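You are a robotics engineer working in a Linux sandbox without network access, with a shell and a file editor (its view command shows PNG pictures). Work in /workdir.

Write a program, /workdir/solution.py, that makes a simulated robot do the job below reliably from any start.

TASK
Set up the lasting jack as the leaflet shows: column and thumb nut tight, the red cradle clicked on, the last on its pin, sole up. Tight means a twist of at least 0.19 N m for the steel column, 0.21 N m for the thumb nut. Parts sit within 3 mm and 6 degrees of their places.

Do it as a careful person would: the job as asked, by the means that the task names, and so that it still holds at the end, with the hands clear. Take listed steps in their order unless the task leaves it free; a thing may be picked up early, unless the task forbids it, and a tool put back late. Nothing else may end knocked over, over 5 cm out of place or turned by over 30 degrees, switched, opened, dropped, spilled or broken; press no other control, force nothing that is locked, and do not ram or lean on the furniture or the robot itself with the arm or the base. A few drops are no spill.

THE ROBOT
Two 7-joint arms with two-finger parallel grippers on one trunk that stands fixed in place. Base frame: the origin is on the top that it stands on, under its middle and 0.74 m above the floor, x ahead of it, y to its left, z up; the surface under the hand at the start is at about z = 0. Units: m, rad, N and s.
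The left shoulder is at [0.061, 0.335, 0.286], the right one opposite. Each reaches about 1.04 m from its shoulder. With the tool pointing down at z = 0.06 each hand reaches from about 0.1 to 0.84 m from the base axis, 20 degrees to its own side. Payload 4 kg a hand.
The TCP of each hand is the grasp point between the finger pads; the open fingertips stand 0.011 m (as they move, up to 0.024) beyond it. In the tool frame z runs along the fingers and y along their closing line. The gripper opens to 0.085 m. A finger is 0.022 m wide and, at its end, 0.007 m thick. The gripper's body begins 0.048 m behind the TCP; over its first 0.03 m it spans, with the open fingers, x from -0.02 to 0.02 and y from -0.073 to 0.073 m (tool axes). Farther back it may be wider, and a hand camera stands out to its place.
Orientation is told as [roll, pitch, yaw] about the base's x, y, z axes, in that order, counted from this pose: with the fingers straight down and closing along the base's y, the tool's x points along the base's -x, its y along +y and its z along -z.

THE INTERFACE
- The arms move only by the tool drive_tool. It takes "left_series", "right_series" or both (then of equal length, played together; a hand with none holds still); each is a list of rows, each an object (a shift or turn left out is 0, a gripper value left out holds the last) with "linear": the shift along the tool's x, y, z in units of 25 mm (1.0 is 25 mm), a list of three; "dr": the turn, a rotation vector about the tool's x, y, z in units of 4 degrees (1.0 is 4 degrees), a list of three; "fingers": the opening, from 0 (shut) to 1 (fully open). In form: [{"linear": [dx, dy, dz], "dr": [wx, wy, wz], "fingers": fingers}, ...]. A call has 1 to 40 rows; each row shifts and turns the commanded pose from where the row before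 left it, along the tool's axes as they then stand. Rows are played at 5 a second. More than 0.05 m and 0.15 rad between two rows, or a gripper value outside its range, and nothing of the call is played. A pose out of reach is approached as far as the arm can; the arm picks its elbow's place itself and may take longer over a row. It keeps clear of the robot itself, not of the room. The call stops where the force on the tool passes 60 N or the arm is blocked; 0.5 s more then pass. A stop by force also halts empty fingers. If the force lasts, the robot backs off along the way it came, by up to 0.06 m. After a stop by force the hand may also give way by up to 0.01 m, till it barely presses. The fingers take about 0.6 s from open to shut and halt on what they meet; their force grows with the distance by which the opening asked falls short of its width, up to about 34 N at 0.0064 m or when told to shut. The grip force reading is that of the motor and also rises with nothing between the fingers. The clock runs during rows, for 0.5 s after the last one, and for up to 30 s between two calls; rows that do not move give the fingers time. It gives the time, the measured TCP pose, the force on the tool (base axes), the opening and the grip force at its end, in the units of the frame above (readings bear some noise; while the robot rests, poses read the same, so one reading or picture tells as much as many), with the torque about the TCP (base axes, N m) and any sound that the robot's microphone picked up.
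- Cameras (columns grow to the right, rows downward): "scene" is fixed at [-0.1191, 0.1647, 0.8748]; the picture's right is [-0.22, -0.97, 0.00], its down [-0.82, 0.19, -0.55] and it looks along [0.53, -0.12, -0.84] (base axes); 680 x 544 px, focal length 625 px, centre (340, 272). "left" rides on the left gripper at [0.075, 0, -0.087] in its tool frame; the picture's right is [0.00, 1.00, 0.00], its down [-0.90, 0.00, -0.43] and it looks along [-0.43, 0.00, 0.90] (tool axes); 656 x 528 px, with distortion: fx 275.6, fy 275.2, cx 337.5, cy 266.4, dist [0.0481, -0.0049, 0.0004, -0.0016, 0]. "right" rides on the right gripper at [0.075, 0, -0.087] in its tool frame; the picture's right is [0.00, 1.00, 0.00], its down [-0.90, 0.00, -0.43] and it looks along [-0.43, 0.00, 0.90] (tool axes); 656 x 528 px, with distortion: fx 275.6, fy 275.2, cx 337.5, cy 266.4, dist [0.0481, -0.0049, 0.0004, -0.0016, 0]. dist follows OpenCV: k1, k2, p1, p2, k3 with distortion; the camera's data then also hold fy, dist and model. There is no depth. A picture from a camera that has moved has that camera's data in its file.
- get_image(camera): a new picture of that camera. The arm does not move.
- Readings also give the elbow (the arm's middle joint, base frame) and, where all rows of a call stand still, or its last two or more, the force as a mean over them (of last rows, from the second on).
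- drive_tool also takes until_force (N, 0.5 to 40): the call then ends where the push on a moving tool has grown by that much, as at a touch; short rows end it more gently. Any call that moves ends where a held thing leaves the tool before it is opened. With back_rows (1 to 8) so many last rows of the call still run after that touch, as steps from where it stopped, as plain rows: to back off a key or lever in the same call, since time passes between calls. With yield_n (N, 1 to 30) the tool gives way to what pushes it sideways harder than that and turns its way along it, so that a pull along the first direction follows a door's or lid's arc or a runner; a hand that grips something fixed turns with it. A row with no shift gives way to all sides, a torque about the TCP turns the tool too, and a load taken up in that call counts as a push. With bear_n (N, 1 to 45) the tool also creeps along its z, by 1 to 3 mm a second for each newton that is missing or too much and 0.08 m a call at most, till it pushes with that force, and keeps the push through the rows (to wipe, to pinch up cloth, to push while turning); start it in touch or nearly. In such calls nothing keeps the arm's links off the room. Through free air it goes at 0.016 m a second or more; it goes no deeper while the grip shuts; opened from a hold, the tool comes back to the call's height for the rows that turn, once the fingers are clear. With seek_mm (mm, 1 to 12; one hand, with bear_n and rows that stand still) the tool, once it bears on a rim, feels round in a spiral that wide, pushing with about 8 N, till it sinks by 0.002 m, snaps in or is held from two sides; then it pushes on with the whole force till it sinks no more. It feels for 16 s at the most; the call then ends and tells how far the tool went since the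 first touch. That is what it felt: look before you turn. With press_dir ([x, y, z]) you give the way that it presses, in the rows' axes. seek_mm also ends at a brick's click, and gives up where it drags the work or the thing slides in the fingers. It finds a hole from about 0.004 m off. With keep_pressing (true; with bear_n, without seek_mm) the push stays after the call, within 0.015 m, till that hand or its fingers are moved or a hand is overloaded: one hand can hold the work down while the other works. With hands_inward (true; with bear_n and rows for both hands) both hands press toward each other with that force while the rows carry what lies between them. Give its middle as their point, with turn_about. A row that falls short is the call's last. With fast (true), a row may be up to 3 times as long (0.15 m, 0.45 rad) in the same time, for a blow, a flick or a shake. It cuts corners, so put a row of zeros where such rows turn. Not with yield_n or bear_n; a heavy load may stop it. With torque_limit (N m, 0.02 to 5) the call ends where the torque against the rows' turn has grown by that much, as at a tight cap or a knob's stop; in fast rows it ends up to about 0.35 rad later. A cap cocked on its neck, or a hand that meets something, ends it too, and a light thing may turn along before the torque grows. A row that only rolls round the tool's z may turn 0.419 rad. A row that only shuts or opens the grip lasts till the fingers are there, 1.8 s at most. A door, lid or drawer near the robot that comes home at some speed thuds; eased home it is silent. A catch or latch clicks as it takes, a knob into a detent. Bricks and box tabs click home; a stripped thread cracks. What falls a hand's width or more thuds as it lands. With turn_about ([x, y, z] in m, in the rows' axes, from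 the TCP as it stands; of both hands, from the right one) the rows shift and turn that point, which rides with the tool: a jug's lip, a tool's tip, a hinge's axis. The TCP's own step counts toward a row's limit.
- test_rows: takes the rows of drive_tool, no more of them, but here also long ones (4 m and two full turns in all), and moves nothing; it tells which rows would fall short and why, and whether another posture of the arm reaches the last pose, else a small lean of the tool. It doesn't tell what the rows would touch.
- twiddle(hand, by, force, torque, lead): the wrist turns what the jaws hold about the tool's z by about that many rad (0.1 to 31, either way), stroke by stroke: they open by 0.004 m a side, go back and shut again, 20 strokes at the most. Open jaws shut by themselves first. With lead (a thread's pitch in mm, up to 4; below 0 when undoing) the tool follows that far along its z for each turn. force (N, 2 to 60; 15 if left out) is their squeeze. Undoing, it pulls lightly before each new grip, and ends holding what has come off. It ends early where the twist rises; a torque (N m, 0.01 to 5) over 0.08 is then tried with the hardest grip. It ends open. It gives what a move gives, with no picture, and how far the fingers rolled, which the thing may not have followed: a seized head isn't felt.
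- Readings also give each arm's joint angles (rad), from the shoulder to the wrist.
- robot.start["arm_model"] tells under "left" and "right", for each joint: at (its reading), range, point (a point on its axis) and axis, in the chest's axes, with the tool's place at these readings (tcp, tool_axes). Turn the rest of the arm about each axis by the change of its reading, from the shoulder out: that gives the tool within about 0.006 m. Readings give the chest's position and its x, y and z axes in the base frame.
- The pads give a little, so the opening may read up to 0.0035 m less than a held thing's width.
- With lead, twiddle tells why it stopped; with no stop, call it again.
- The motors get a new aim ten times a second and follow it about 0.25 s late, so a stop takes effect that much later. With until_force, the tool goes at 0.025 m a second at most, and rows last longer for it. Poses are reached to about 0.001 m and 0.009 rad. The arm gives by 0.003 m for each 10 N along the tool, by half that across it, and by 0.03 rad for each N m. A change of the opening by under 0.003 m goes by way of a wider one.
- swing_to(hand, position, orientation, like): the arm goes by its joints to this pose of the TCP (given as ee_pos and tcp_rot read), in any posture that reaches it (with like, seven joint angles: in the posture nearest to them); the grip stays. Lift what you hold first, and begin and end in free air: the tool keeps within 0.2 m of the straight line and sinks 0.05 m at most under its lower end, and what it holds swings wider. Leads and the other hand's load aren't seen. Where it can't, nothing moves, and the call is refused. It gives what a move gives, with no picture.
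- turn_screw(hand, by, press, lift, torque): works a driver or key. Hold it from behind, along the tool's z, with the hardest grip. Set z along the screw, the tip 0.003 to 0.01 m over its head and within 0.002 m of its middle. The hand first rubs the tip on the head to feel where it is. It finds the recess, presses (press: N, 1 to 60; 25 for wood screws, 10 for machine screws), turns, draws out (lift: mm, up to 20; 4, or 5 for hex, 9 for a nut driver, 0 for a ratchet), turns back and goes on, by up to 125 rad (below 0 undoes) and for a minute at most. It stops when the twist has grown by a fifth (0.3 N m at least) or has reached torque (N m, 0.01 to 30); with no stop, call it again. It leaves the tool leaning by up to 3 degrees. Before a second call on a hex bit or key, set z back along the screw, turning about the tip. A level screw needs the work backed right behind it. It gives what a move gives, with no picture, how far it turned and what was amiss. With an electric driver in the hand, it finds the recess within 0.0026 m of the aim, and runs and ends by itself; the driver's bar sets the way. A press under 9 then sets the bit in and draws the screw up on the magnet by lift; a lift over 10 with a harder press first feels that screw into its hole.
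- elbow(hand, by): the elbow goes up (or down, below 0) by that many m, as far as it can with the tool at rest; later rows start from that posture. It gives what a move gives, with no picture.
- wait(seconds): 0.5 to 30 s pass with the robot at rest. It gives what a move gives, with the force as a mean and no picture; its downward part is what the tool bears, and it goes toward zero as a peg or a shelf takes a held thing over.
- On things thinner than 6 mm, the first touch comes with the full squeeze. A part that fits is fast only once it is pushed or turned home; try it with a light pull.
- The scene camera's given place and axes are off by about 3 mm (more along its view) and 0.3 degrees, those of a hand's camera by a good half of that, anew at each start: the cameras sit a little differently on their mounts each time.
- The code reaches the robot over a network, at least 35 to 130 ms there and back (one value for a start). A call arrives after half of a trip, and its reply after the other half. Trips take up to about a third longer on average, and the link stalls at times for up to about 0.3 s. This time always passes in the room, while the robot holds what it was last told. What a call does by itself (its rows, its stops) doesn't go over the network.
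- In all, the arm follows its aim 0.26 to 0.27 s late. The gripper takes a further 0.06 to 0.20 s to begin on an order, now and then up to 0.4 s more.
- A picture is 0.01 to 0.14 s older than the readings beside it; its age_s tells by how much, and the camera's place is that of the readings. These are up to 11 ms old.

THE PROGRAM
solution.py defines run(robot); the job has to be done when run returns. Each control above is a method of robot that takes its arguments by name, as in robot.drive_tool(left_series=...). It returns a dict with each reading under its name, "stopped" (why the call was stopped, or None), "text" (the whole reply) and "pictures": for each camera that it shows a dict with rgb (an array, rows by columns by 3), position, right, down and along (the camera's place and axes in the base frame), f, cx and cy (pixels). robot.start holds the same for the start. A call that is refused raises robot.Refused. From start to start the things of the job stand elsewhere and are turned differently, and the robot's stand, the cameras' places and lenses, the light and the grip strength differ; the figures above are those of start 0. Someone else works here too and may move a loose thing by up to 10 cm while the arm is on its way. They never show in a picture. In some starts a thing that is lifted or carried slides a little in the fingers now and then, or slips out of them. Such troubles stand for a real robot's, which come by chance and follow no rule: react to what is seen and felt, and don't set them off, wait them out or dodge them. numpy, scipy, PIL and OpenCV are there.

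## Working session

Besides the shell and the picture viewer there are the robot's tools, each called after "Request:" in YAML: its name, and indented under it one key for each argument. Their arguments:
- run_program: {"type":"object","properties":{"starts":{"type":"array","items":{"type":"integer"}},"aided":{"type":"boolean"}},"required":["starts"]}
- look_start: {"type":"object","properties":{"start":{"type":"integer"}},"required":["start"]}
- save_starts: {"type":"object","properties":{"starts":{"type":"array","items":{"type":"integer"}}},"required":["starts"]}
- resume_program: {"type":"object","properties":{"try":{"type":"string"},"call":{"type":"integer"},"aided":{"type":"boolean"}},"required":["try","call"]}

Start 0 reads:
clock: 0.0
left_ee_pos: [0.5479, 0.4371, 0.2809]
left_tcp_rot: [0.0, 0.0, -0.002]
left_contact_force: [-0.4, -1.0, 0.9]
left_ft_torque: [-0.03, 0.0, 0.02]
left_grip_width: 0.0851
left_grip_force: 0.0
left_joint angles: [0.202, 0.532, 0.719, 1.337, -0.347, 1.4, -2.635]
left_elbow: [0.2721, 0.2919, 0.6471]
right_ee_pos: [0.4515, -0.0864, 0.2553]
right_tcp_rot: [0.0, 0.0, 0.0]
right_contact_force: [0.1, 0.2, -0.8]
right_ft_torque: [-0.01, -0.02, 0.02]
right_grip_width: 0.0849
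right_grip_force: 0.1
right_joint angles: [0.279, 0.442, -0.414, 1.503, 0.183, 1.236, 2.423]
right_elbow: [0.2302, -0.2873, 0.6668]
chest position: [0.0001, 0.0, 0.2859]
chest axes: [[1.0, -0.0004, 0.0], [0.0004, 1.0, 0.0], [0.0, 0.0, 1.0]]
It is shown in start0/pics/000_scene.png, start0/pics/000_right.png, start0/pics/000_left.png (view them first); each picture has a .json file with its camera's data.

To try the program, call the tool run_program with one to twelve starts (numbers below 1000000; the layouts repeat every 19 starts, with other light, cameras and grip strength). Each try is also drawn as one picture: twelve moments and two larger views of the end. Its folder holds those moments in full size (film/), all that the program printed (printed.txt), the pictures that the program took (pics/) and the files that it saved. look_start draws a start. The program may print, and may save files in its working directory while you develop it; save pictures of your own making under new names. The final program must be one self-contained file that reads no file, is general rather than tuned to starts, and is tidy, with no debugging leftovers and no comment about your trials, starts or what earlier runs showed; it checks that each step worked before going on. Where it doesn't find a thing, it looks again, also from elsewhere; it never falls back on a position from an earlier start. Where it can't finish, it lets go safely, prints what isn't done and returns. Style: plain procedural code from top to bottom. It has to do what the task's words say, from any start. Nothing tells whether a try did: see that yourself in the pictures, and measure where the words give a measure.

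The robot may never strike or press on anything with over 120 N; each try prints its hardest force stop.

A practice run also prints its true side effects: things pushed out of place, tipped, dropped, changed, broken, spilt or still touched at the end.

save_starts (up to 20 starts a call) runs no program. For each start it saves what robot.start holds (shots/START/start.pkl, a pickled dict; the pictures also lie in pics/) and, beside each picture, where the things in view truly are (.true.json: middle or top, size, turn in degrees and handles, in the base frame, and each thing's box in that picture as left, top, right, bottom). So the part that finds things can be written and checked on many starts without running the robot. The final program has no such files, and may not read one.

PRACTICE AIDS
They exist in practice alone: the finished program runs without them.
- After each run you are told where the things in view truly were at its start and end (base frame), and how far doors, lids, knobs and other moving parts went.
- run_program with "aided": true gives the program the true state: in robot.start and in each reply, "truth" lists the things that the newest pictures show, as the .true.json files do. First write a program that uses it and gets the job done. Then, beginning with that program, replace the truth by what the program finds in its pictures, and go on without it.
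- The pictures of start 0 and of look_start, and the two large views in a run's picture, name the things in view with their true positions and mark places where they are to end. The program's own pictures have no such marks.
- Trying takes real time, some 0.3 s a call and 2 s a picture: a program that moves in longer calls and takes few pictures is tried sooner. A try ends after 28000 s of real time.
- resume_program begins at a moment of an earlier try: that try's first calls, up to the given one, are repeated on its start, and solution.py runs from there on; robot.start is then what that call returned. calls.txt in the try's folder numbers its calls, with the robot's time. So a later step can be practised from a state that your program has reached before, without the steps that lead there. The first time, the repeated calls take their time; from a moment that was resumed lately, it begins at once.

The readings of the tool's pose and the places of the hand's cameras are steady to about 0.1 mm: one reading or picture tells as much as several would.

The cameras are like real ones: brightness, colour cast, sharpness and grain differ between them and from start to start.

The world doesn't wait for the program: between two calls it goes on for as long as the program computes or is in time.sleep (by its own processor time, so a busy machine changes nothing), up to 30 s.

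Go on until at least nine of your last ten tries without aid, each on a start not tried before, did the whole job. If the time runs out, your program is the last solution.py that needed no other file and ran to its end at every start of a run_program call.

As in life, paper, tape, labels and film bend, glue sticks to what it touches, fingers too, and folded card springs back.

```bash
cd /workdir; ls -laR . | head -50; cat start0/pics/*.json; nproc; free -g; python3 -V; pip list 2>/dev/null
```

```text
.:
total 16
drwxr-xr-x  4 agent agent 4096 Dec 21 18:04 .
drwxr-xr-x 22 root  root  4096 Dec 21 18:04 ..
drwxr-xr-x  2 agent agent 4096 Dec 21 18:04 pics
drwxr-xr-x  3 agent agent 4096 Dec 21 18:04 start0

./pics:
total 8
drwxr-xr-x 2 agent agent 4096 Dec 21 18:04 .
drwxr-xr-x 4 agent agent 4096 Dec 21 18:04 ..

./start0:
total 12
drwxr-xr-x 3 agent agent 4096 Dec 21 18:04 .
drwxr-xr-x 4 agent agent 4096 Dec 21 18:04 ..
drwxr-xr-x 2 agent agent 4096 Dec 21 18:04 pics

./start0/pics:
total 1236
drwxr-xr-x 2 agent agent   4096 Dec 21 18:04 .
drwxr-xr-x 3 agent agent   4096 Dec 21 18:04 ..
-rw-r--r-- 1 agent agent    274 Jan  1  1970 000_left.json
-rw-r--r-- 1 agent agent 364931 Jan  1  1970 000_left.png
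-rw-r--r-- 1 agent agent    275 Jan  1  1970 000_right.json
-rw-r--r-- 1 agent agent 408500 Jan  1  1970 000_right.png
-rw-r--r-- 1 agent agent    199 Jan  1  1970 000_scene.json
-rw-r--r-- 1 agent agent 464024 Jan  1  1970 000_scene.png
{"position": [0.4732, 0.4372, 0.3682], "right": [0.0006, 1.0, 0.0005], "down": [0.9026, -0.0009, 0.4304], "along": [0.4304, 0.0002, -0.9026], "f": 275.6, "cx": 337.5, "cy": 266.4, "fy": 275.2, "dist": [0.0481, -0.0049, 0.0004, -0.0016, 0], "model": "radial", "age_s": 0.063}{"position": [0.3758, -0.0856, 0.3426], "right": [0.0001, 1.0, 0.0016], "down": [0.9025, -0.0008, 0.4307], "along": [0.4307, 0.0013, -0.9025], "f": 275.6, "cx": 337.5, "cy": 266.4, "fy": 275.2, "dist": [0.0481, -0.0049, 0.0004, -0.0016, 0], "model": "radial", "age_s": 0.068}{"position": [-0.1191, 0.1647, 0.8748], "right": [-0.2249, -0.9744, 0.0], "down": [-0.816, 0.1883, -0.5465], "along": [0.5325, -0.1229, -0.8374], "f": 625.4, "cx": 340.0, "cy": 272.0, "age_s": 0.074}2
               total        used        free      shared  buff/cache   available
Mem:               3           0           3           0           0           3
Swap:              0           0           0
Python 3.13.15
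```

View /workdir/start0/pics/000_scene.png

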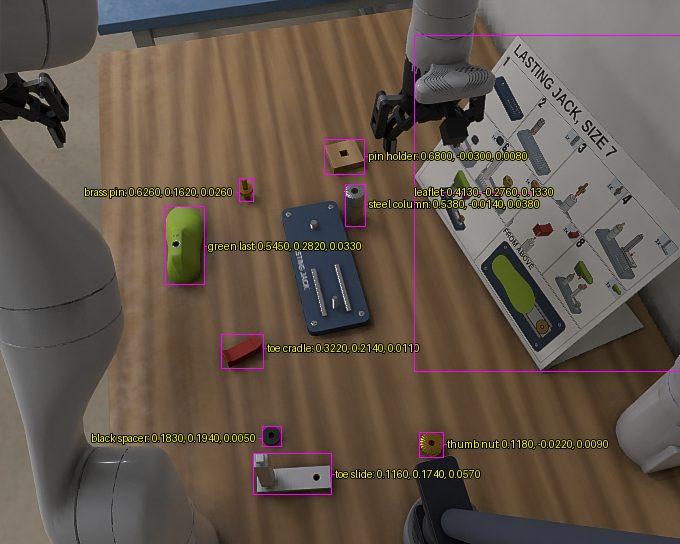

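View /workdir/start0/pics/000_right.png

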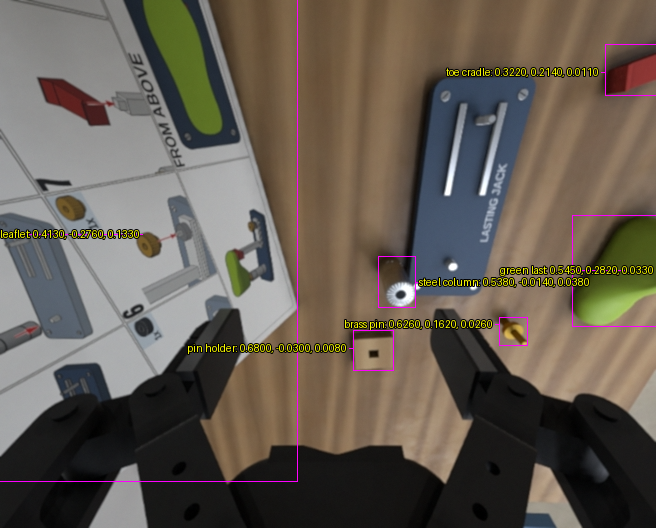

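View /workdir/start0/pics/000_left.png

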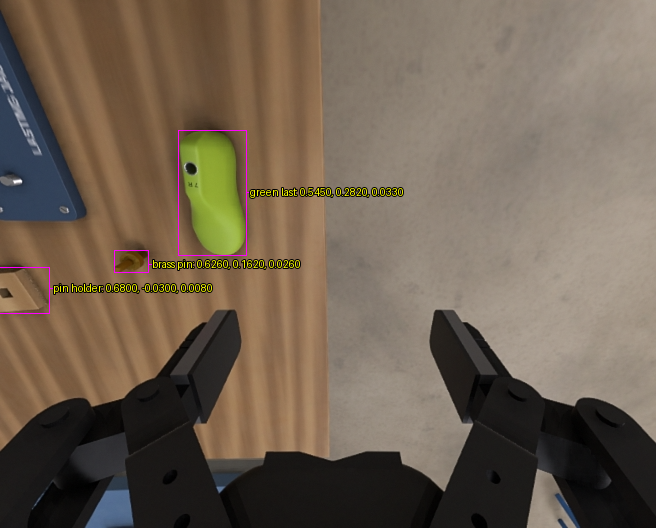

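Request:
save_starts:
  starts: [0,1,2,3,4,5,6,7,8,9,10,11,12,13,14,15,16,17,18]

```text
shots/0: start.pkl, pics/000_scene.true.json, pics/000_right.true.json, pics/000_left.true.json
shots/1: start.pkl, pics/000_scene.true.json, pics/000_right.true.json, pics/000_left.true.json
shots/2: start.pkl, pics/000_scene.true.json, pics/000_right.true.json, pics/000_left.true.json
shots/3: start.pkl, pics/000_scene.true.json, pics/000_right.true.json, pics/000_left.true.json
shots/4: start.pkl, pics/000_scene.true.json, pics/000_right.true.json, pics/000_left.true.json
shots/5: start.pkl, pics/000_scene.true.json, pics/000_right.true.json, pics/000_left.true.json
shots/6: start.pkl, pics/000_scene.true.json, pics/000_right.true.json, pics/000_left.true.json
shots/7: start.pkl, pics/000_scene.true.json, pics/000_right.true.json, pics/000_left.true.json
shots/8: start.pkl, pics/000_scene.true.json, pics/000_right.true.json, pics/000_left.true.json
shots/9: start.pkl, pics/000_scene.true.json, pics/000_right.true.json, pics/000_left.true.json
shots/10: start.pkl, pics/000_scene.true.json, pics/000_right.true.json, pics/000_left.true.json
shots/11: start.pkl, pics/000_scene.true.json, pics/000_right.true.json, pics/000_left.true.json
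shots/12: start.pkl, pics/000_scene.true.json, pics/000_right.true.json, pics/000_left.true.json
shots/13: start.pkl, pics/000_scene.true.json, pics/000_right.true.json, pics/000_left.true.json
shots/14: start.pkl, pics/000_scene.true.json, pics/000_right.true.json, pics/000_left.true.json
shots/15: start.pkl, pics/000_scene.true.json, pics/000_right.true.json, pics/000_left.true.json
shots/16: start.pkl, pics/000_scene.true.json, pics/000_right.true.json, pics/000_left.true.json
shots/17: start.pkl, pics/000_scene.true.json, pics/000_right.true.json, pics/000_left.true.json
shots/18: start.pkl, pics/000_scene.true.json, pics/000_right.true.json, pics/000_left.true.json
```

```bash
cd /workdir; ls -R shots | head -40; ls pics | head; python3 -c "import cv2, scipy, numpy, PIL; print(cv2.__version__, scipy.__version__, numpy.__version__, PIL.__version__)"; python3 -c "import matplotlib"
```

```text
shots:
0
1
10
11
12
13
14
15
16
17
18
2
3
4
5
6
7
8
9

shots/0:
pics
start.pkl

shots/0/pics:
000_left.json
000_left.png
000_left.true.json
000_right.json
000_right.png
000_right.true.json
000_scene.json
000_scene.png
000_scene.true.json

shots/1:
pics
start.pkl

4.12.0 1.16.1 2.3.5 12.3.0Traceback (most recent call last):
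  File "<string>", line 1, in <module>
    import matplotlib
ModuleNotFoundError: No module named 'matplotlib'
```

```bash
cd /workdir; cat shots/0/pics/000_scene.true.json; echo; python3 -c "
import pickle,numpy as np
s=pickle.load(open('shots/0/start.pkl','rb'))
for k,v in s.items():
    if k=='pictures':
        for c,p in v.items(): print(c,{a:(b if a!='rgb' else b.shape) for a,b in p.items()})
    else: print(k,repr(v))
"
python3 -c "
from PIL import Image
W=Image.new('RGB',(680*3,544*2))
for n,grp in enumerate([range(0,6),range(6,12),range(12,18)]):
    for j,i in enumerate(grp):
        W.paste(Image.open(f'/workdir/shots/{i}/pics/000_scene.png'),(680*(j%3),544*(j//3)))
    W.save(f'/tmp/m{n}.png')
"
```

```text
{"time_s": 0.0, "things": [{"name": "brass pin", "centre": [0.626, 0.162, 0.026], "size": [0.025, 0.025, 0.052], "yaw": -67.0, "tilt": 0, "foot_top_z": [0.0, 0.052], "box": [239, 178, 253, 201]}, {"name": "toe slide", "centre": [0.116, 0.174, 0.057], "size": [0.1, 0.03, 0.113], "yaw": -100.0, "tilt": 0, "foot_top_z": [0.0, 0.113], "box": [253, 453, 331, 494]}, {"name": "black spacer", "centre": [0.183, 0.194, 0.005], "size": [0.026, 0.026, 0.009], "yaw": -64.0, "tilt": 0, "foot_top_z": [0.0, 0.009], "box": [262, 426, 281, 446]}, {"name": "green last", "centre": [0.545, 0.282, 0.033], "size": [0.066, 0.154, 0.066], "yaw": -95.0, "tilt": 0, "foot_top_z": [0.0, 0.066], "box": [165, 206, 204, 284]}, {"name": "steel column", "centre": [0.538, -0.014, 0.038], "size": [0.033, 0.033, 0.075], "yaw": 78.0, "tilt": 0, "foot_top_z": [0.0, 0.075], "box": [345, 184, 365, 226]}, {"name": "thumb nut", "centre": [0.118, -0.022, 0.009], "size": [0.032, 0.032, 0.018], "yaw": 37.0, "tilt": 0, "foot_top_z": [0.0, 0.018], "box": [419, 432, 443, 457]}, {"name": "toe cradle", "centre":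 [0.322, 0.214, 0.011], "size": [0.022, 0.058, 0.022], "yaw": 18.0, "tilt": 0, "foot_top_z": [0.0, 0.022], "box": [221, 334, 263, 368]}, {"name": "leaflet", "centre": [0.413, -0.276, 0.133], "size": [0.42, 0.193, 0.265], "yaw": -170.0, "tilt": 0, "foot_top_z": [0.0, 0.265], "box": [414, 35, 680, 371]}, {"name": "pin holder", "centre": [0.68, -0.03, 0.008], "size": [0.06, 0.06, 0.016], "yaw": -175.0, "tilt": 0, "foot_top_z": [0.0, 0.016], "box": [324, 139, 364, 174]}]}
stopped None
text 'clock: 0.0\nleft_ee_pos: [0.5479, 0.4371, 0.2809]\nleft_tcp_rot: [0.0, 0.0, -0.002]\nleft_contact_force: [-0.4, -1.0, 0.9]\nleft_ft_torque: [-0.03, 0.0, 0.02]\nleft_grip_width: 0.0851\nleft_grip_force: 0.0\nleft_joint angles: [0.202, 0.532, 0.719, 1.337, -0.347, 1.4, -2.635]\nleft_elbow: [0.2721, 0.2919, 0.6471]\nright_ee_pos: [0.4515, -0.0864, 0.2553]\nright_tcp_rot: [0.0, 0.0, 0.0]\nright_contact_force: [0.1, 0.2, -0.8]\nright_ft_torque: [-0.01, -0.02, 0.02]\nright_grip_width: 0.0849\nright_grip_force: 0.1\nright_joint angles: [0.279, 0.442, -0.414, 1.503, 0.183, 1.236, 2.423]\nright_elbow: [0.2302, -0.2873, 0.6668]\nchest position: [0.0001, 0.0, 0.2859]\nchest axes: [[1.0, -0.0004, 0.0], [0.0004, 1.0, 0.0], [0.0, 0.0, 1.0]]'
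clock 0.0
left_ee_pos [0.5479, 0.4371, 0.2809]
left_tcp_rot [0.0, 0.0, -0.002]
left_contact_force [-0.4, -1.0, 0.9]
left_ft_torque [-0.03, 0.0, 0.02]
left_grip_width 0.0851
left_grip_force 0.0
left_joint angles [0.202, 0.532, 0.719, 1.337, -0.347, 1.4, -2.635]
left_elbow [0.2721, 0.2919, 0.6471]
right_ee_pos [0.4515, -0.0864, 0.2553]
right_tcp_rot [0.0, 0.0, 0.0]
right_contact_force [0.1, 0.2, -0.8]
right_ft_torque [-0.01, -0.02, 0.02]
right_grip_width 0.0849
right_grip_force 0.1
right_joint angles [0.279, 0.442, -0.414, 1.503, 0.183, 1.236, 2.423]
right_elbow [0.2302, -0.2873, 0.6668]
chest position [0.0001, 0.0, 0.2859]
chest axes [[1.0, -0.0004, 0.0], [0.0004, 1.0, 0.0], [0.0, 0.0, 1.0]]
scene {'position': array([-0.1191,  0.1647,  0.8748]), 'right': array([-0.2249, -0.9744,  0.    ]), 'down': array([-0.816 ,  0.1883, -0.5465]), 'along': array([ 0.5325, -0.1229, -0.8374]), 'f': 625.4, 'cx': 340.0, 'cy': 272.0, 'age_s': 0.074, 'rgb': (544, 680, 3)}
right {'position': array([ 0.3758, -0.0856,  0.3426]), 'right': array([1.0e-04, 1.0e+00, 1.6e-03]), 'down': array([ 9.025e-01, -8.000e-04,  4.307e-01]), 'along': array([ 0.4307,  0.0013, -0.9025]), 'f': 275.6, 'cx': 337.5, 'cy': 266.4, 'fy': 275.2, 'dist': array([ 0.0481, -0.0049,  0.0004, -0.0016,  0.    ]), 'model': 'radial', 'age_s': 0.068, 'rgb': (528, 656, 3)}
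left {'position': array([0.4732, 0.4372, 0.3682]), 'right': array([6.e-04, 1.e+00, 5.e-04]), 'down': array([ 9.026e-01, -9.000e-04,  4.304e-01]), 'along': array([ 4.304e-01,  2.000e-04, -9.026e-01]), 'f': 275.6, 'cx': 337.5, 'cy': 266.4, 'fy': 275.2, 'dist': array([ 0.0481, -0.0049,  0.0004, -0.0016,  0.    ]), 'model': 'radial', 'age_s': 0.063, 'rgb': (528, 656, 3)}
arm_model {'left': {'at': [0.20263, 0.53233, 0.71977, 1.33657, -0.34697, 1.3994, -2.63475], 'range': [[-3.05433, 3.05433], [-2.19911, 2.19911], [-3.05433, 3.05433], [0.03491, 2.53073], [-3.05433, 3.05433], [-2.04204, 2.04204], [-3.05433, 3.05433]], 'point': [[0.06, 0.33, -0.1283], [0.0611, 0.3353, 0.0], [0.1669, 0.32, 0.1813], [0.2741, 0.2931, 0.3605], [0.4563, 0.3872, 0.3226], [0.5477, 0.4377, 0.3045], [0.5477, 0.4374, 0.137]], 'axis': [[0.0, 0.0, -1.0], [0.2012, 0.9795, 0.0], [0.4971, -0.1021, 0.8617], [-0.4051, 0.8509, 0.3345], [0.8617, 0.4776, -0.1712], [-0.4848, 0.8746, -0.0005], [-0.0003, -0.0008, -1.0]], 'slides': [False, False, False, False, False, False, False], 'tcp': [0.5477, 0.4373, -0.005], 'tool_axes': [[-1.0, 0.0007, 0.0003], [0.0007, 1.0, -0.0008], [-0.0003, -0.0008, -1.0]]}, 'right': {'at': [0.27873, 0.44139, -0.41452, 1.50308, 0.18309, 1.23569, 2.42304], 'range': [[-3.05433, 3.05433], [-2.19911, 2.19911], [-3.05433, 3.05433], [0.03491, 2.53073], [-3.05433, 3.05433], [-2.04204, 2.04204], [-3.05433, 3.05433]], 'point': [[0.06, -0.33, -0.1283], [0.0615, -0.3352, 0.0], [0.1496, -0.3166, 0.1903], [0.2322, -0.2869, 0.3816], [0.3766, -0.1524, 0.3141], [0.4518, -0.0864, 0.2793], [0.4516, -0.0863, 0.1118]], 'axis': [[0.0, 0.0, 1.0], [-0.2751, 0.9614, 0.0], [-0.4107, -0.1175, -0.9042], [-0.6019, 0.7798, 0.172], [-0.7111, -0.6214, 0.3289], [-0.658, 0.753, 0.0], [0.0001, 0.0, 1.0]], 'slides': [False, False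, False, False, False, False, False], 'tcp': [0.4516, -0.0863, -0.0302], 'tool_axes': [[-1.0, 0.0004, 0.0001], [0.0004, 1.0, 0.0], [-0.0001, 0.0, -1.0]]}}
```

View /tmp/m0.png

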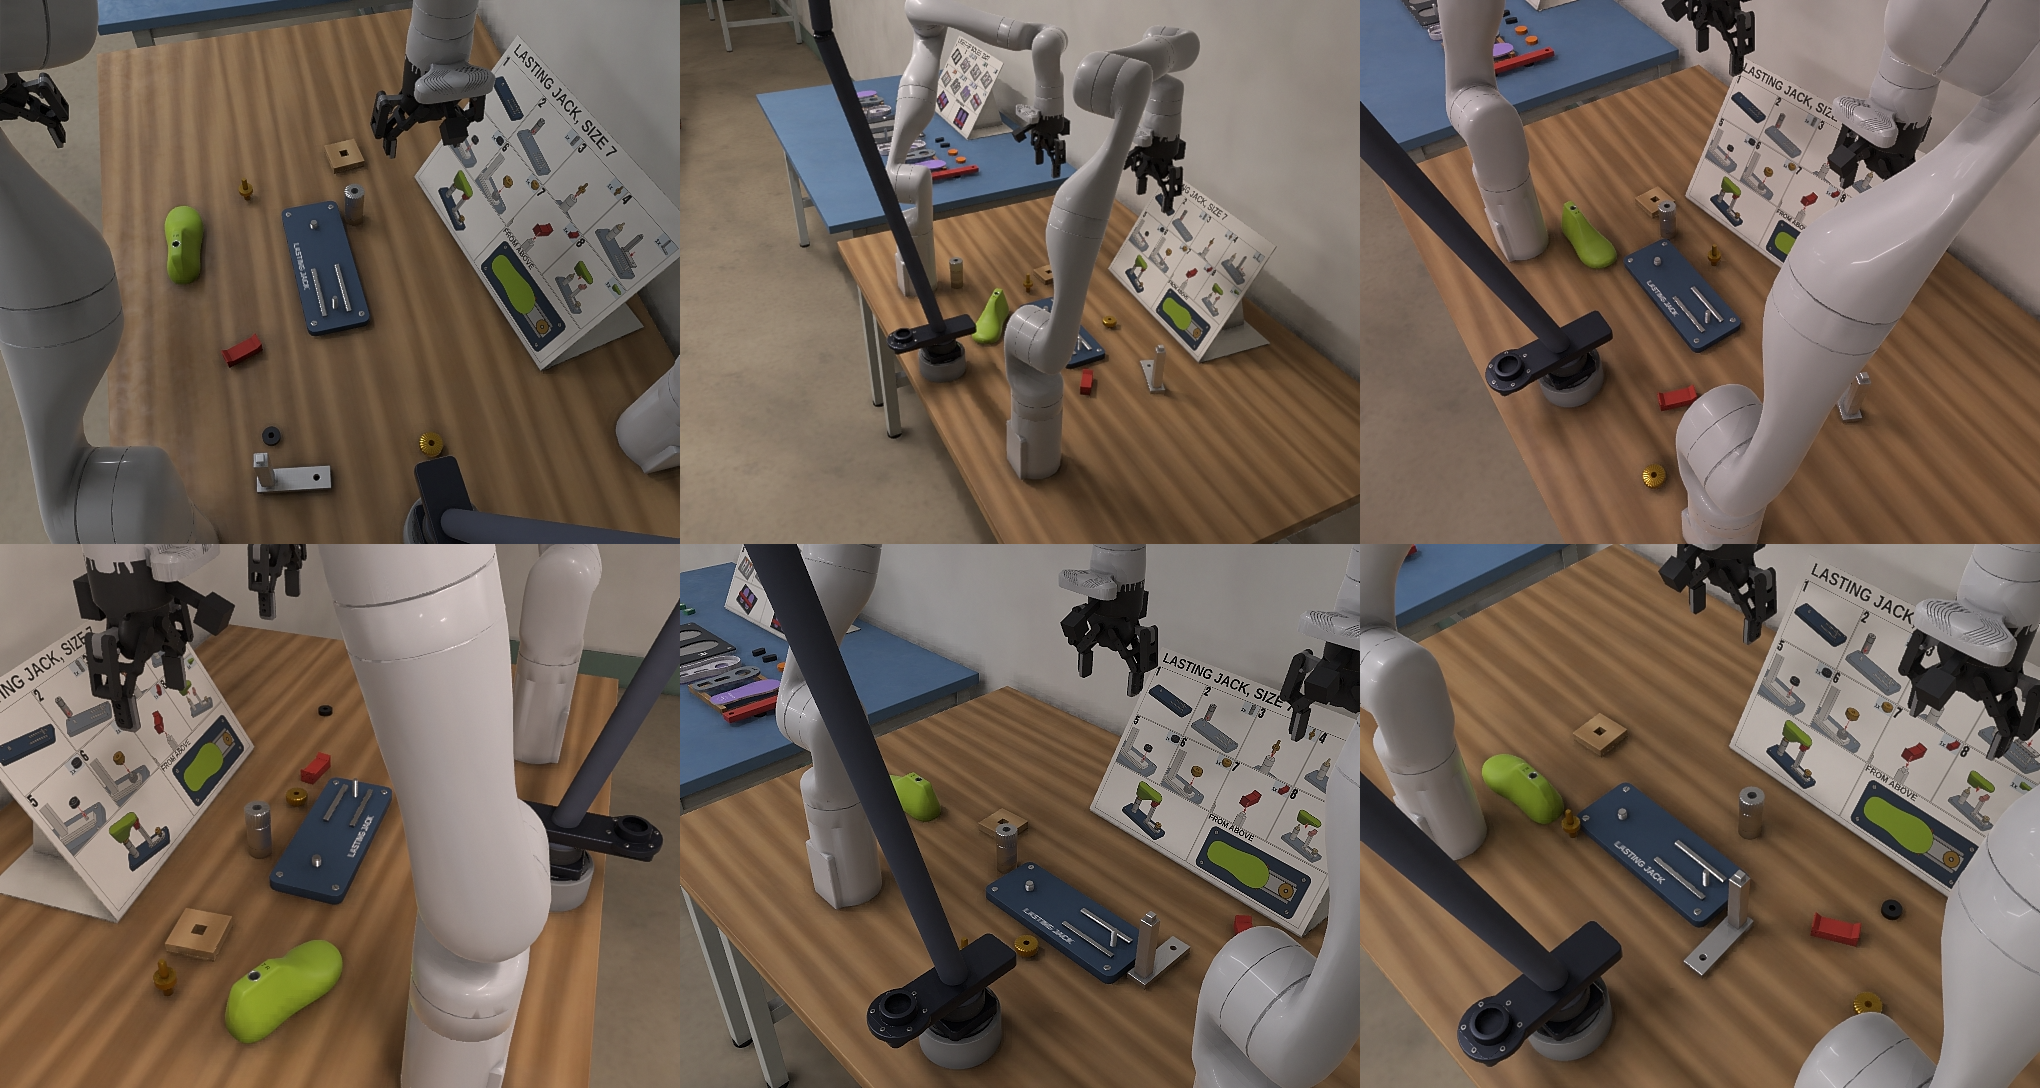

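View /tmp/m1.png

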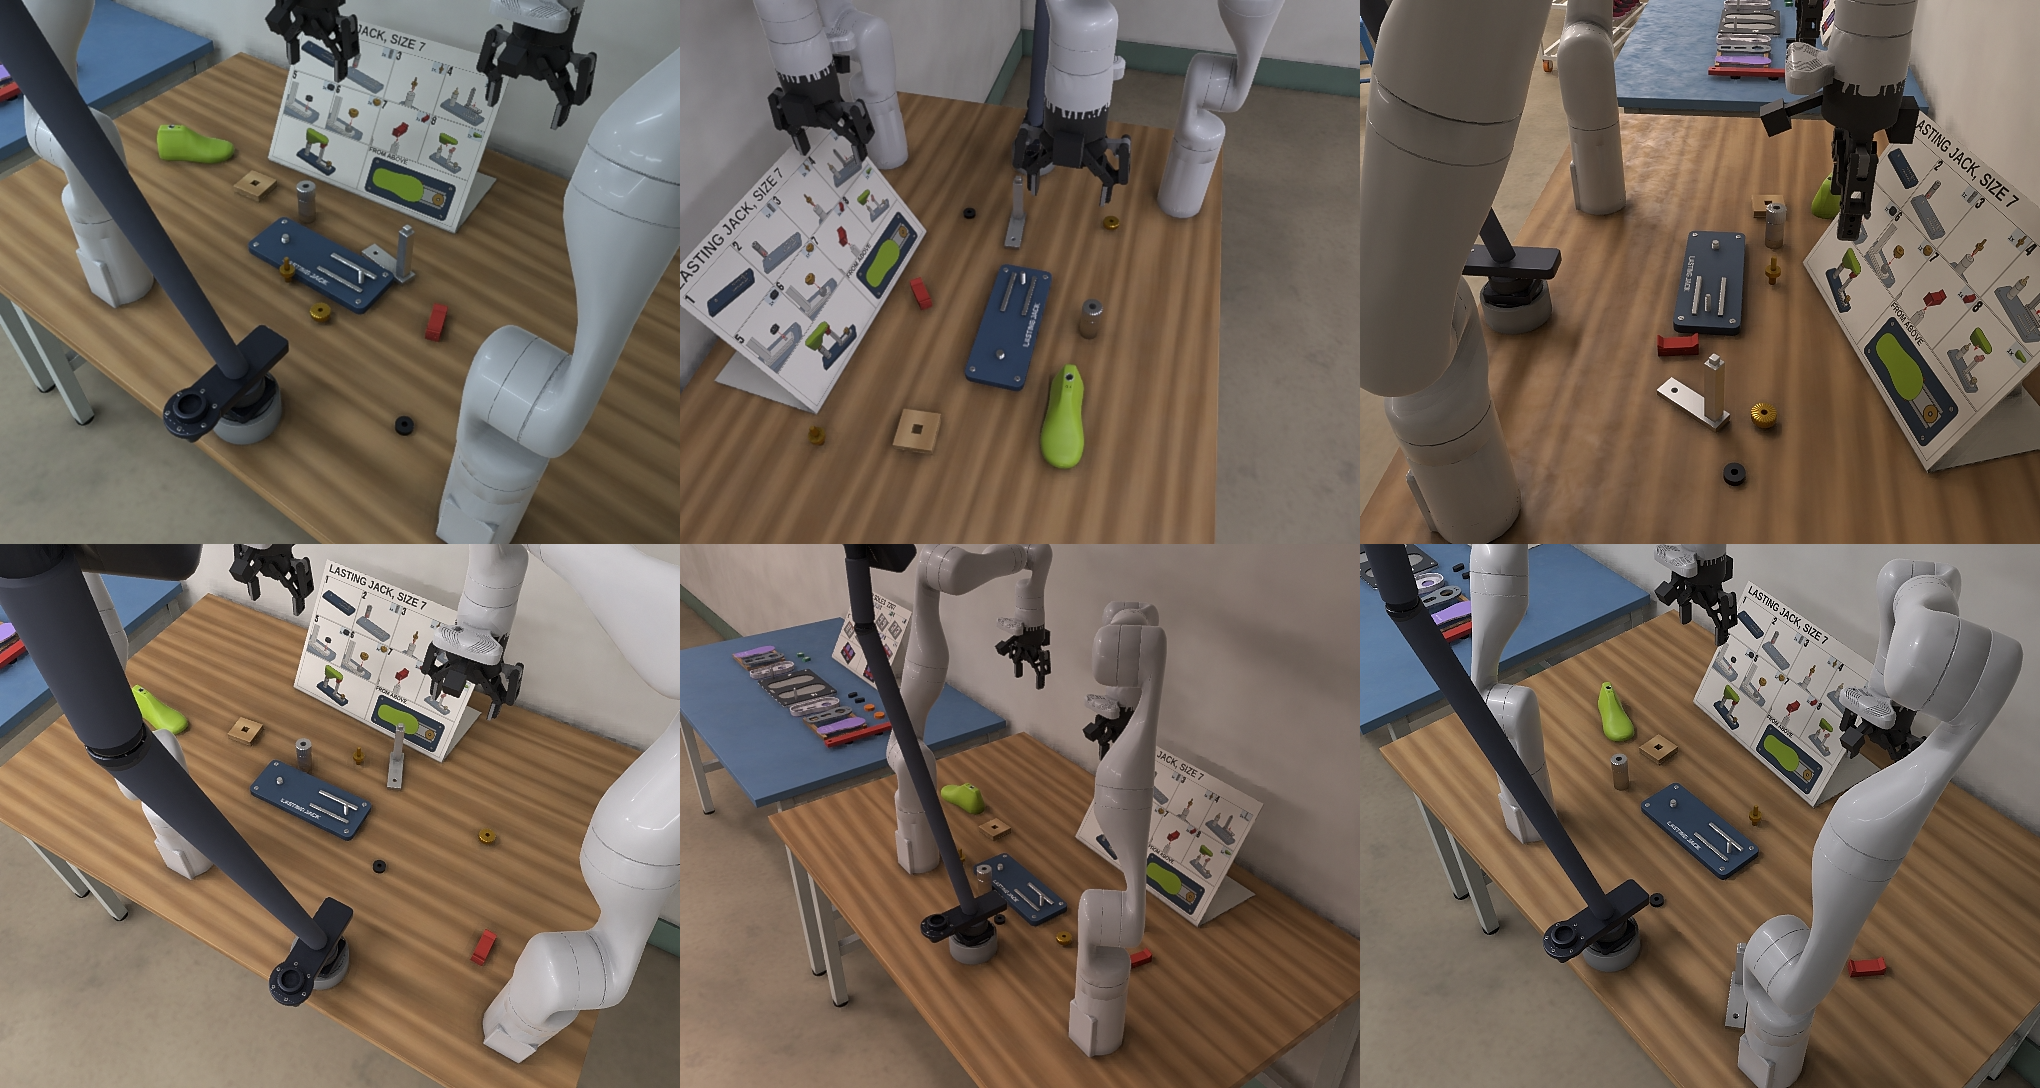

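View /tmp/m2.png

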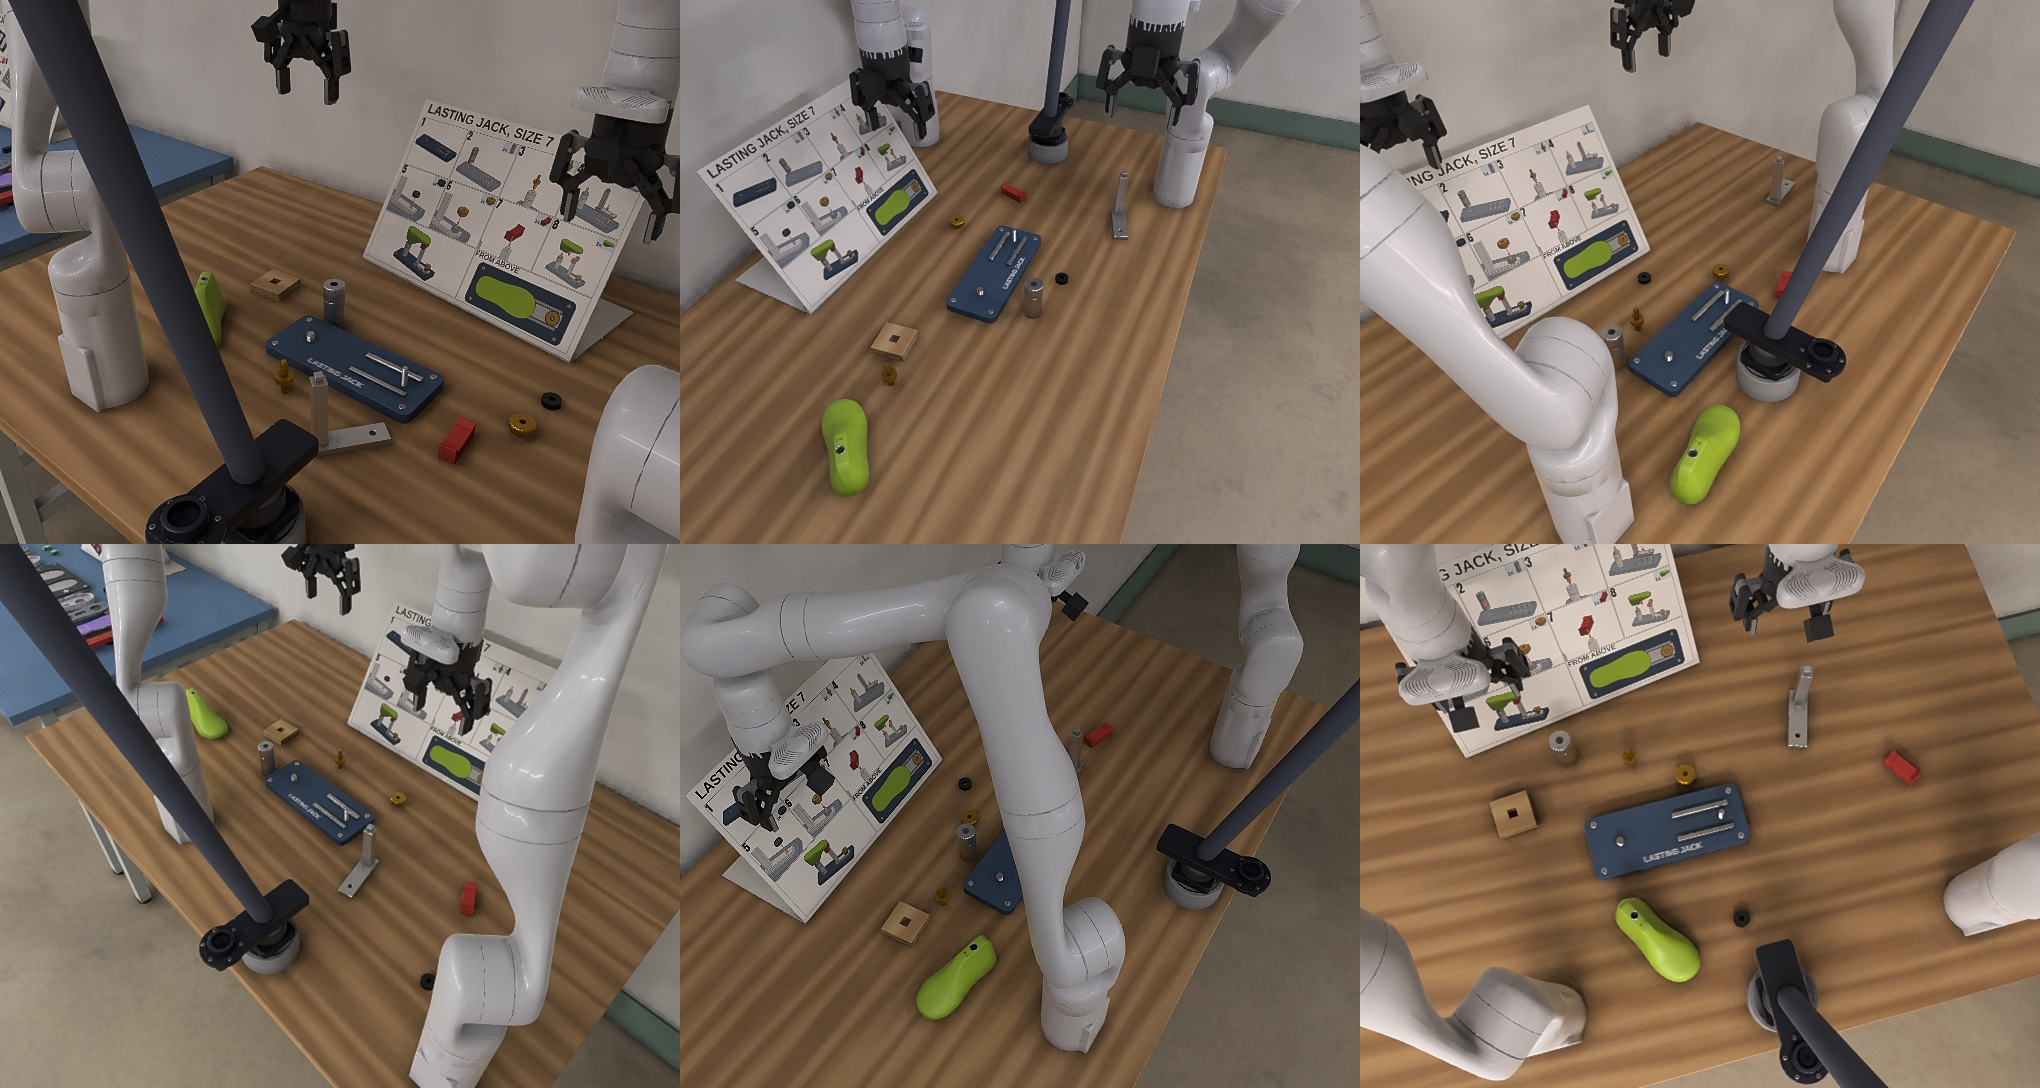

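```bash
cd /workdir; python3 -c "
import json,pickle
for i in range(19):
    d={}
    for c in ['scene','left','right']:
        for t in json.load(open(f'shots/{i}/pics/000_{c}.true.json'))['things']:
            d[t['name']]=t
    s=pickle.load(open(f'shots/{i}/start.pkl','rb'))
    print(i,'L',s['left_ee_pos'],'R',s['right_ee_pos'],s['chest position'], 'cam',s['pictures']['scene']['position'])
    print('   ',' | '.join(f\"{n.split()[-1]} {t['centre'][0]:.2f},{t['centre'][1]:.2f} {t['yaw']:.0f}\" for n,t in sorted(d.items())))
    if i==0: ref={n:t['size'] for n,t in d.items()}
    for n,t in d.items():
        if n not in ref or t['size']!=ref[n] or t['tilt']: print('      diff',n,t['size'],t['tilt'],t['foot_top_z'])
"
```

```text
0 L [0.5479, 0.4371, 0.2809] R [0.4515, -0.0864, 0.2553] [0.0001, 0.0, 0.2859] cam [-0.1191  0.1647  0.8748]
    spacer 0.18,0.19 -64 | pin 0.63,0.16 -67 | last 0.55,0.28 -95 | leaflet 0.41,-0.28 -170 | holder 0.68,-0.03 -175 | column 0.54,-0.01 78 | nut 0.12,-0.02 37 | cradle 0.32,0.21 18 | slide 0.12,0.17 -100
1 L [0.4259, 0.3379, 0.2577] R [0.4524, -0.082, 0.3506] [-0.0, -0.0001, 0.2857] cam [-0.4023 -1.2166  1.0333]
    pin 0.30,0.19 -93 | last 0.16,0.10 138 | leaflet 0.62,-0.03 -94 | holder 0.38,0.23 -85 | column 0.15,0.29 25 | nut 0.41,-0.02 -84 | cradle 0.25,-0.19 144 | slide 0.39,-0.23 69
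2 L [0.4179, 0.1917, 0.3457] R [0.4348, -0.15, 0.2828] [-0.0, 0.0001, 0.2858] cam [-0.107  -0.5078  0.8143]
    spacer 0.34,-0.09 170 | pin 0.33,0.07 -16 | last 0.16,0.26 -178 | leaflet 0.52,0.07 -82 | holder 0.33,0.28 -85 | column 0.31,0.19 -177 | nut 0.02,-0.21 28 | cradle 0.12,-0.13 -110 | slide 0.34,-0.27 62
3 L [0.4224, 0.181, 0.2877] R [0.4287, -0.1664, 0.2679] [-0.0, 0.0001, 0.286] cam [0.0333 0.7332 0.6288]
    spacer 0.43,-0.34 -105 | pin 0.38,0.31 63 | last 0.25,0.27 157 | leaflet 0.59,0.03 -89 | holder 0.38,0.23 -85 | column 0.38,0.06 -141 | nut 0.37,-0.06 156 | cradle 0.37,-0.14 171 | slide 0.22,-0.21 -23
4 L [0.432, 0.158, 0.285] R [0.4186, -0.1904, 0.3202] [0.0002, 0.0001, 0.2858] cam [-0.3596 -0.4788  0.7314]
    spacer 0.36,-0.28 -64 | pin 0.08,0.08 119 | last 0.26,0.46 0 | leaflet 0.56,0.00 -93 | holder 0.33,0.28 -85 | column 0.26,0.20 78 | nut 0.16,0.04 -87 | cradle 0.39,-0.15 133 | slide 0.27,-0.10 0
5 L [0.4289, 0.1655, 0.2533] R [0.4296, -0.1645, 0.2839] [-0.0001, 0.0, 0.286] cam [-0.1577 -0.3746  0.816 ]
    spacer 0.38,-0.18 99 | pin 0.18,0.21 99 | last 0.18,0.33 0 | leaflet 0.55,-0.04 -90 | holder 0.33,0.33 -85 | column 0.35,0.04 -77 | nut 0.25,-0.24 52 | cradle 0.31,-0.15 -152 | slide 0.19,-0.06 -176
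6 L [0.4151, 0.1979, 0.2873] R [0.438, -0.1396, 0.3235] [0.0002, 0.0, 0.2857] cam [-0.3092 -0.3955  0.774 ]
    spacer 0.11,-0.19 -74 | pin 0.23,0.12 23 | last 0.39,0.51 -144 | leaflet 0.58,0.17 -85 | holder 0.38,0.33 -85 | column 0.38,0.20 147 | nut 0.20,0.03 148 | cradle 0.29,-0.13 109 | slide 0.36,0.01 78
7 L [0.4379, 0.1402, 0.3237] R [0.3973, -0.2315, 0.2906] [0.0002, -0.0, 0.2857] cam [1.0124 0.2096 0.8394]
    spacer 0.20,-0.09 57 | pin 0.73,-0.17 163 | last 0.61,0.18 -84 | leaflet 0.47,-0.28 175 | holder 0.68,-0.03 -175 | column 0.43,0.20 -85 | nut 0.17,0.20 177 | cradle 0.43,-0.12 -51 | slide 0.22,0.01 5
8 L [0.4103, 0.2076, 0.3483] R [0.4461, -0.1115, 0.2817] [-0.0, 0.0, 0.2857] cam [ 0.342  -0.7111  0.6437]
    spacer 0.34,-0.26 25 | pin 0.39,0.11 146 | last 0.51,0.38 -22 | leaflet 0.59,-0.01 -72 | holder 0.38,0.33 -85 | column 0.39,0.22 -8 | nut 0.38,-0.18 -113 | cradle 0.25,-0.06 -82 | slide 0.28,-0.16 145
9 L [0.4277, 0.3356, 0.3532] R [0.3725, -0.0515, 0.3369] [-0.0, -0.0001, 0.2858] cam [-0.2705 -0.2029  0.9414]
    spacer 0.22,-0.00 -60 | pin 0.43,0.16 28 | last 0.32,0.64 173 | leaflet 0.64,0.20 -96 | holder 0.38,0.43 -85 | column 0.36,0.26 51 | nut 0.38,-0.16 -161 | cradle 0.16,-0.24 -92 | slide 0.45,0.08 -158
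10 L [0.4647, 0.4329, 0.3434] R [0.3761, -0.0047, 0.3226] [0.0001, 0.0, 0.2857] cam [-0.606  -1.0027  1.1008]
    spacer 0.09,0.04 110 | pin 0.13,0.26 157 | last 0.29,0.50 7 | leaflet 0.53,-0.03 -90 | holder 0.28,0.33 -85 | column 0.12,0.13 -23 | nut 0.17,-0.10 74 | cradle 0.25,-0.23 -102 | slide 0.30,-0.12 129
11 L [0.4056, 0.2167, 0.3576] R [0.4259, -0.1734, 0.2848] [0.0001, -0.0, 0.2858] cam [-0.3628 -0.63    1.0944]
    spacer 0.12,0.02 -105 | pin 0.39,0.04 156 | last 0.37,0.48 157 | leaflet 0.62,0.19 -96 | holder 0.38,0.33 -85 | column 0.26,0.30 40 | nut 0.34,-0.17 165 | cradle 0.29,-0.32 53 | slide 0.09,-0.22 -140
12 L [0.4474, 0.3089, 0.3231] R [0.4304, -0.1626, 0.2553] [0.0002, 0.0, 0.2859] cam [-0.3095 -0.347   0.5897]
    spacer 0.39,-0.15 -119 | pin 0.20,0.14 19 | last 0.22,0.34 127 | leaflet 0.62,0.06 -99 | holder 0.38,0.33 -85 | column 0.36,0.19 84 | nut 0.32,-0.14 131 | cradle 0.25,-0.09 95 | slide 0.17,0.01 -38
13 L [0.3675, 0.2764, 0.3468] R [0.4424, -0.1258, 0.2733] [-0.0001, -0.0, 0.2857] cam [1.1707 0.4011 0.7664]
    spacer 0.42,0.18 48 | pin 0.75,0.01 78 | last 0.88,0.01 130 | leaflet 0.46,-0.29 175 | holder 0.68,-0.03 -175 | column 0.52,0.16 -49 | nut 0.35,-0.08 -131 | cradle 0.20,-0.01 162 | slide 0.21,0.24 19
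14 L [0.4997, 0.2136, 0.2938] R [0.4078, -0.2127, 0.3555] [0.0001, -0.0, 0.2859] cam [-0.2591  0.5223  0.7146]
    spacer 0.31,-0.06 -169 | pin 0.23,0.05 12 | last -0.00,0.17 -168 | leaflet 0.48,0.07 -98 | holder 0.23,0.23 -85 | column 0.21,0.12 -60 | nut 0.20,-0.15 140 | cradle 0.08,-0.19 -160 | slide 0.25,-0.47 -83
15 L [0.4387, 0.3213, 0.3553] R [0.3761, -0.0141, 0.3007] [0.0, 0.0002, 0.2858] cam [-0.2368 -0.4181  0.8289]
    spacer 0.14,-0.23 133 | pin 0.40,0.25 -31 | last 0.28,0.59 174 | leaflet 0.63,0.14 -88 | holder 0.38,0.43 -85 | column 0.28,0.35 -103 | nut 0.41,0.08 169 | cradle 0.32,-0.18 -58 | slide 0.21,0.00 -166
16 L [0.5137, 0.3598, 0.2945] R [0.3732, -0.0472, 0.3516] [0.0003, 0.0, 0.2858] cam [-0.0976  0.7307  1.144 ]
    spacer 0.47,0.03 -38 | pin 0.35,0.26 29 | last 0.25,0.37 -12 | leaflet 0.63,0.21 -88 | holder 0.38,0.33 -85 | column 0.37,0.15 -46 | nut 0.41,0.09 -100 | cradle 0.30,-0.22 161 | slide 0.34,-0.12 5
17 L [0.4584, 0.2919, 0.265] R [0.4469, -0.1084, 0.3002] [-0.0, -0.0001, 0.2859] cam [0.011  0.1162 1.069 ]
    spacer 0.13,0.02 130 | pin 0.42,0.13 -83 | last 0.13,0.16 121 | leaflet 0.62,0.20 -81 | holder 0.38,0.33 -85 | column 0.46,0.23 -80 | nut 0.37,0.05 131 | cradle 0.29,-0.29 123 | slide 0.42,-0.16 162
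18 L [0.4403, 0.1324, 0.3378] R [0.4282, -0.1682, 0.3072] [0.0001, -0.0001, 0.2859] cam [ 0.9083 -0.452   0.8888]
    spacer 0.60,0.08 111 | pin 0.30,-0.09 35 | last 0.19,-0.17 154 | leaflet 0.55,0.27 -2 | holder 0.22,0.03 5 | column 0.51,0.09 132 | nut 0.44,-0.15 -124 | cradle 0.87,-0.06 -23 | slide 0.66,-0.19 -89
```

```bash
mkdir -p /workdir/dev && cd /workdir/dev && cat > lib0.py <<'EOF'
import numpy as np, cv2, pickle
from scipy.spatial.transform import Rotation as Rot
R0 = np.diag([-1.0, 1.0, -1.0])
S = {}
def rpy2R(r): return Rot.from_euler('xyz', r).as_matrix() @ R0
def R2rpy(R): return Rot.from_matrix(R @ R0).as_euler('xyz')
def Rz(a): return Rot.from_rotvec([0,0,a]).as_matrix()
def down(yaw): return Rz(yaw) @ R0
def upd(r):
    S['r'] = {**S.get('r', {}), **r}
    return r
def pose(h): return np.array(S['r'][h+'_ee_pos']), rpy2R(S['r'][h+'_tcp_rot'])
def rows_to(p0,R_0,p1,R1,step=0.04,astep=0.13,fingers=None):
    rv = Rot.from_matrix(R_0.T@R1).as_rotvec()
    n = int(max(1,np.ceil(np.linalg.norm(p1-p0)/step),np.ceil(np.linalg.norm(rv)/astep)))
    rows=[]
    for i in range(n):
        Ri = R_0@Rot.from_rotvec(rv*i/n).as_matrix()
        row={'linear':list(Ri.T@(p1-p0)/n/0.025),'dr':list(rv/n/np.radians(4))}
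        if fingers is not None: row['fingers']=fingers
        rows.append(row)
    return rows
def drive(h,rows,**kw):
    return upd(S['robot'].drive_tool(**{h+'_series':rows},**kw))
def move(h,p,R=None,step=0.04,fingers=None,**kw):
    p0,R_0=pose(h)
    if R is None: R=R_0
    rows=rows_to(p0,R_0,np.array(p,float),R,step,fingers=fingers)
    for i in range(0,len(rows),40):
        r=drive(h,rows[i:i+40],**kw)
        if r['stopped']: break
    return r
def swing(h,p,R,like=None):
    kw={} if like is None else {'like':list(like)}
    return upd(S['robot'].swing_to(hand=h,position=[float(x) for x in p],orientation=[float(x) for x in R2rpy(R)],**kw))
CAMP=np.array([0.075,0,-0.087]); CAMR=np.array([[0,1,0],[-0.9026,0,-0.4305],[-0.4305,0,0.9026]]).T
def cam_pose(c,target,down_hint):
    a=np.array(target,float)-c; a/=np.linalg.norm(a)
    d=np.array(down_hint,float); d-=a*(d@a); d/=np.linalg.norm(d)
    r=np.cross(d,a)
    R=np.c_[r,d,a]@CAMR.T
    return np.array(c)-R@CAMP,R
def shot(h,name=None):
    r=upd(S['robot'].get_image(camera=h))
    p=r['pictures'][h]
    if name:
        pickle.dump({**p,'truth':r.get('truth'),'pose':pose(h) if h!='scene' else None},open(name+'.pkl','wb'))
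    return p
def rep(h,tag=''):
    r=S['r']
    print(tag,'t',r['clock'],'p',r[h+'_ee_pos'],'rot',r[h+'_tcp_rot'],'F',r[h+'_contact_force'],'T',r[h+'_ft_torque'],'w',r[h+'_grip_width'],'gf',r[h+'_grip_force'],'stop',r['stopped'])
EOF
cat > e1.py <<'EOF'
def run(robot):
    S['robot']=robot; upd(robot.start)
    print(robot.start.get('truth'))
    h='right'
    # leaflet
    c=np.array([0.413,-0.276,0.133]); a=np.radians(-170)
    ex=np.array([np.cos(a),np.sin(a),0]); ey=np.array([-np.sin(a),np.cos(a),0])
    n=-ey*0.85+np.array([0,0,0.52])
    up=ey*0.52+np.array([0,0,0.85])
    fc=c-ey*0.015
    r=move(h,[0.45,-0.05,0.35])
    print(r['text']); print(r.keys(), r['pictures'].keys())
    for k,(u,v,d) in enumerate([(0,0,0.27),(-0.1,0.06,0.17),(0.1,0.06,0.17),(0.1,-0.03,0.19),(-0.1,-0.03,0.19)]):
        t=fc+ex*u+up*v
        p,R=cam_pose(t+n*d,t,-up)
        print(p,R2rpy(R))
        try:
            r=swing(h,p,R)
        except robot.Refused as e:
            print('refused',e); continue
        rep(h); 
        if k==0: print(r['text'])
        shot(h,f'leaf{k}')
EOF
cat lib0.py e1.py > ../solution.py
```

```text
(no output)
```

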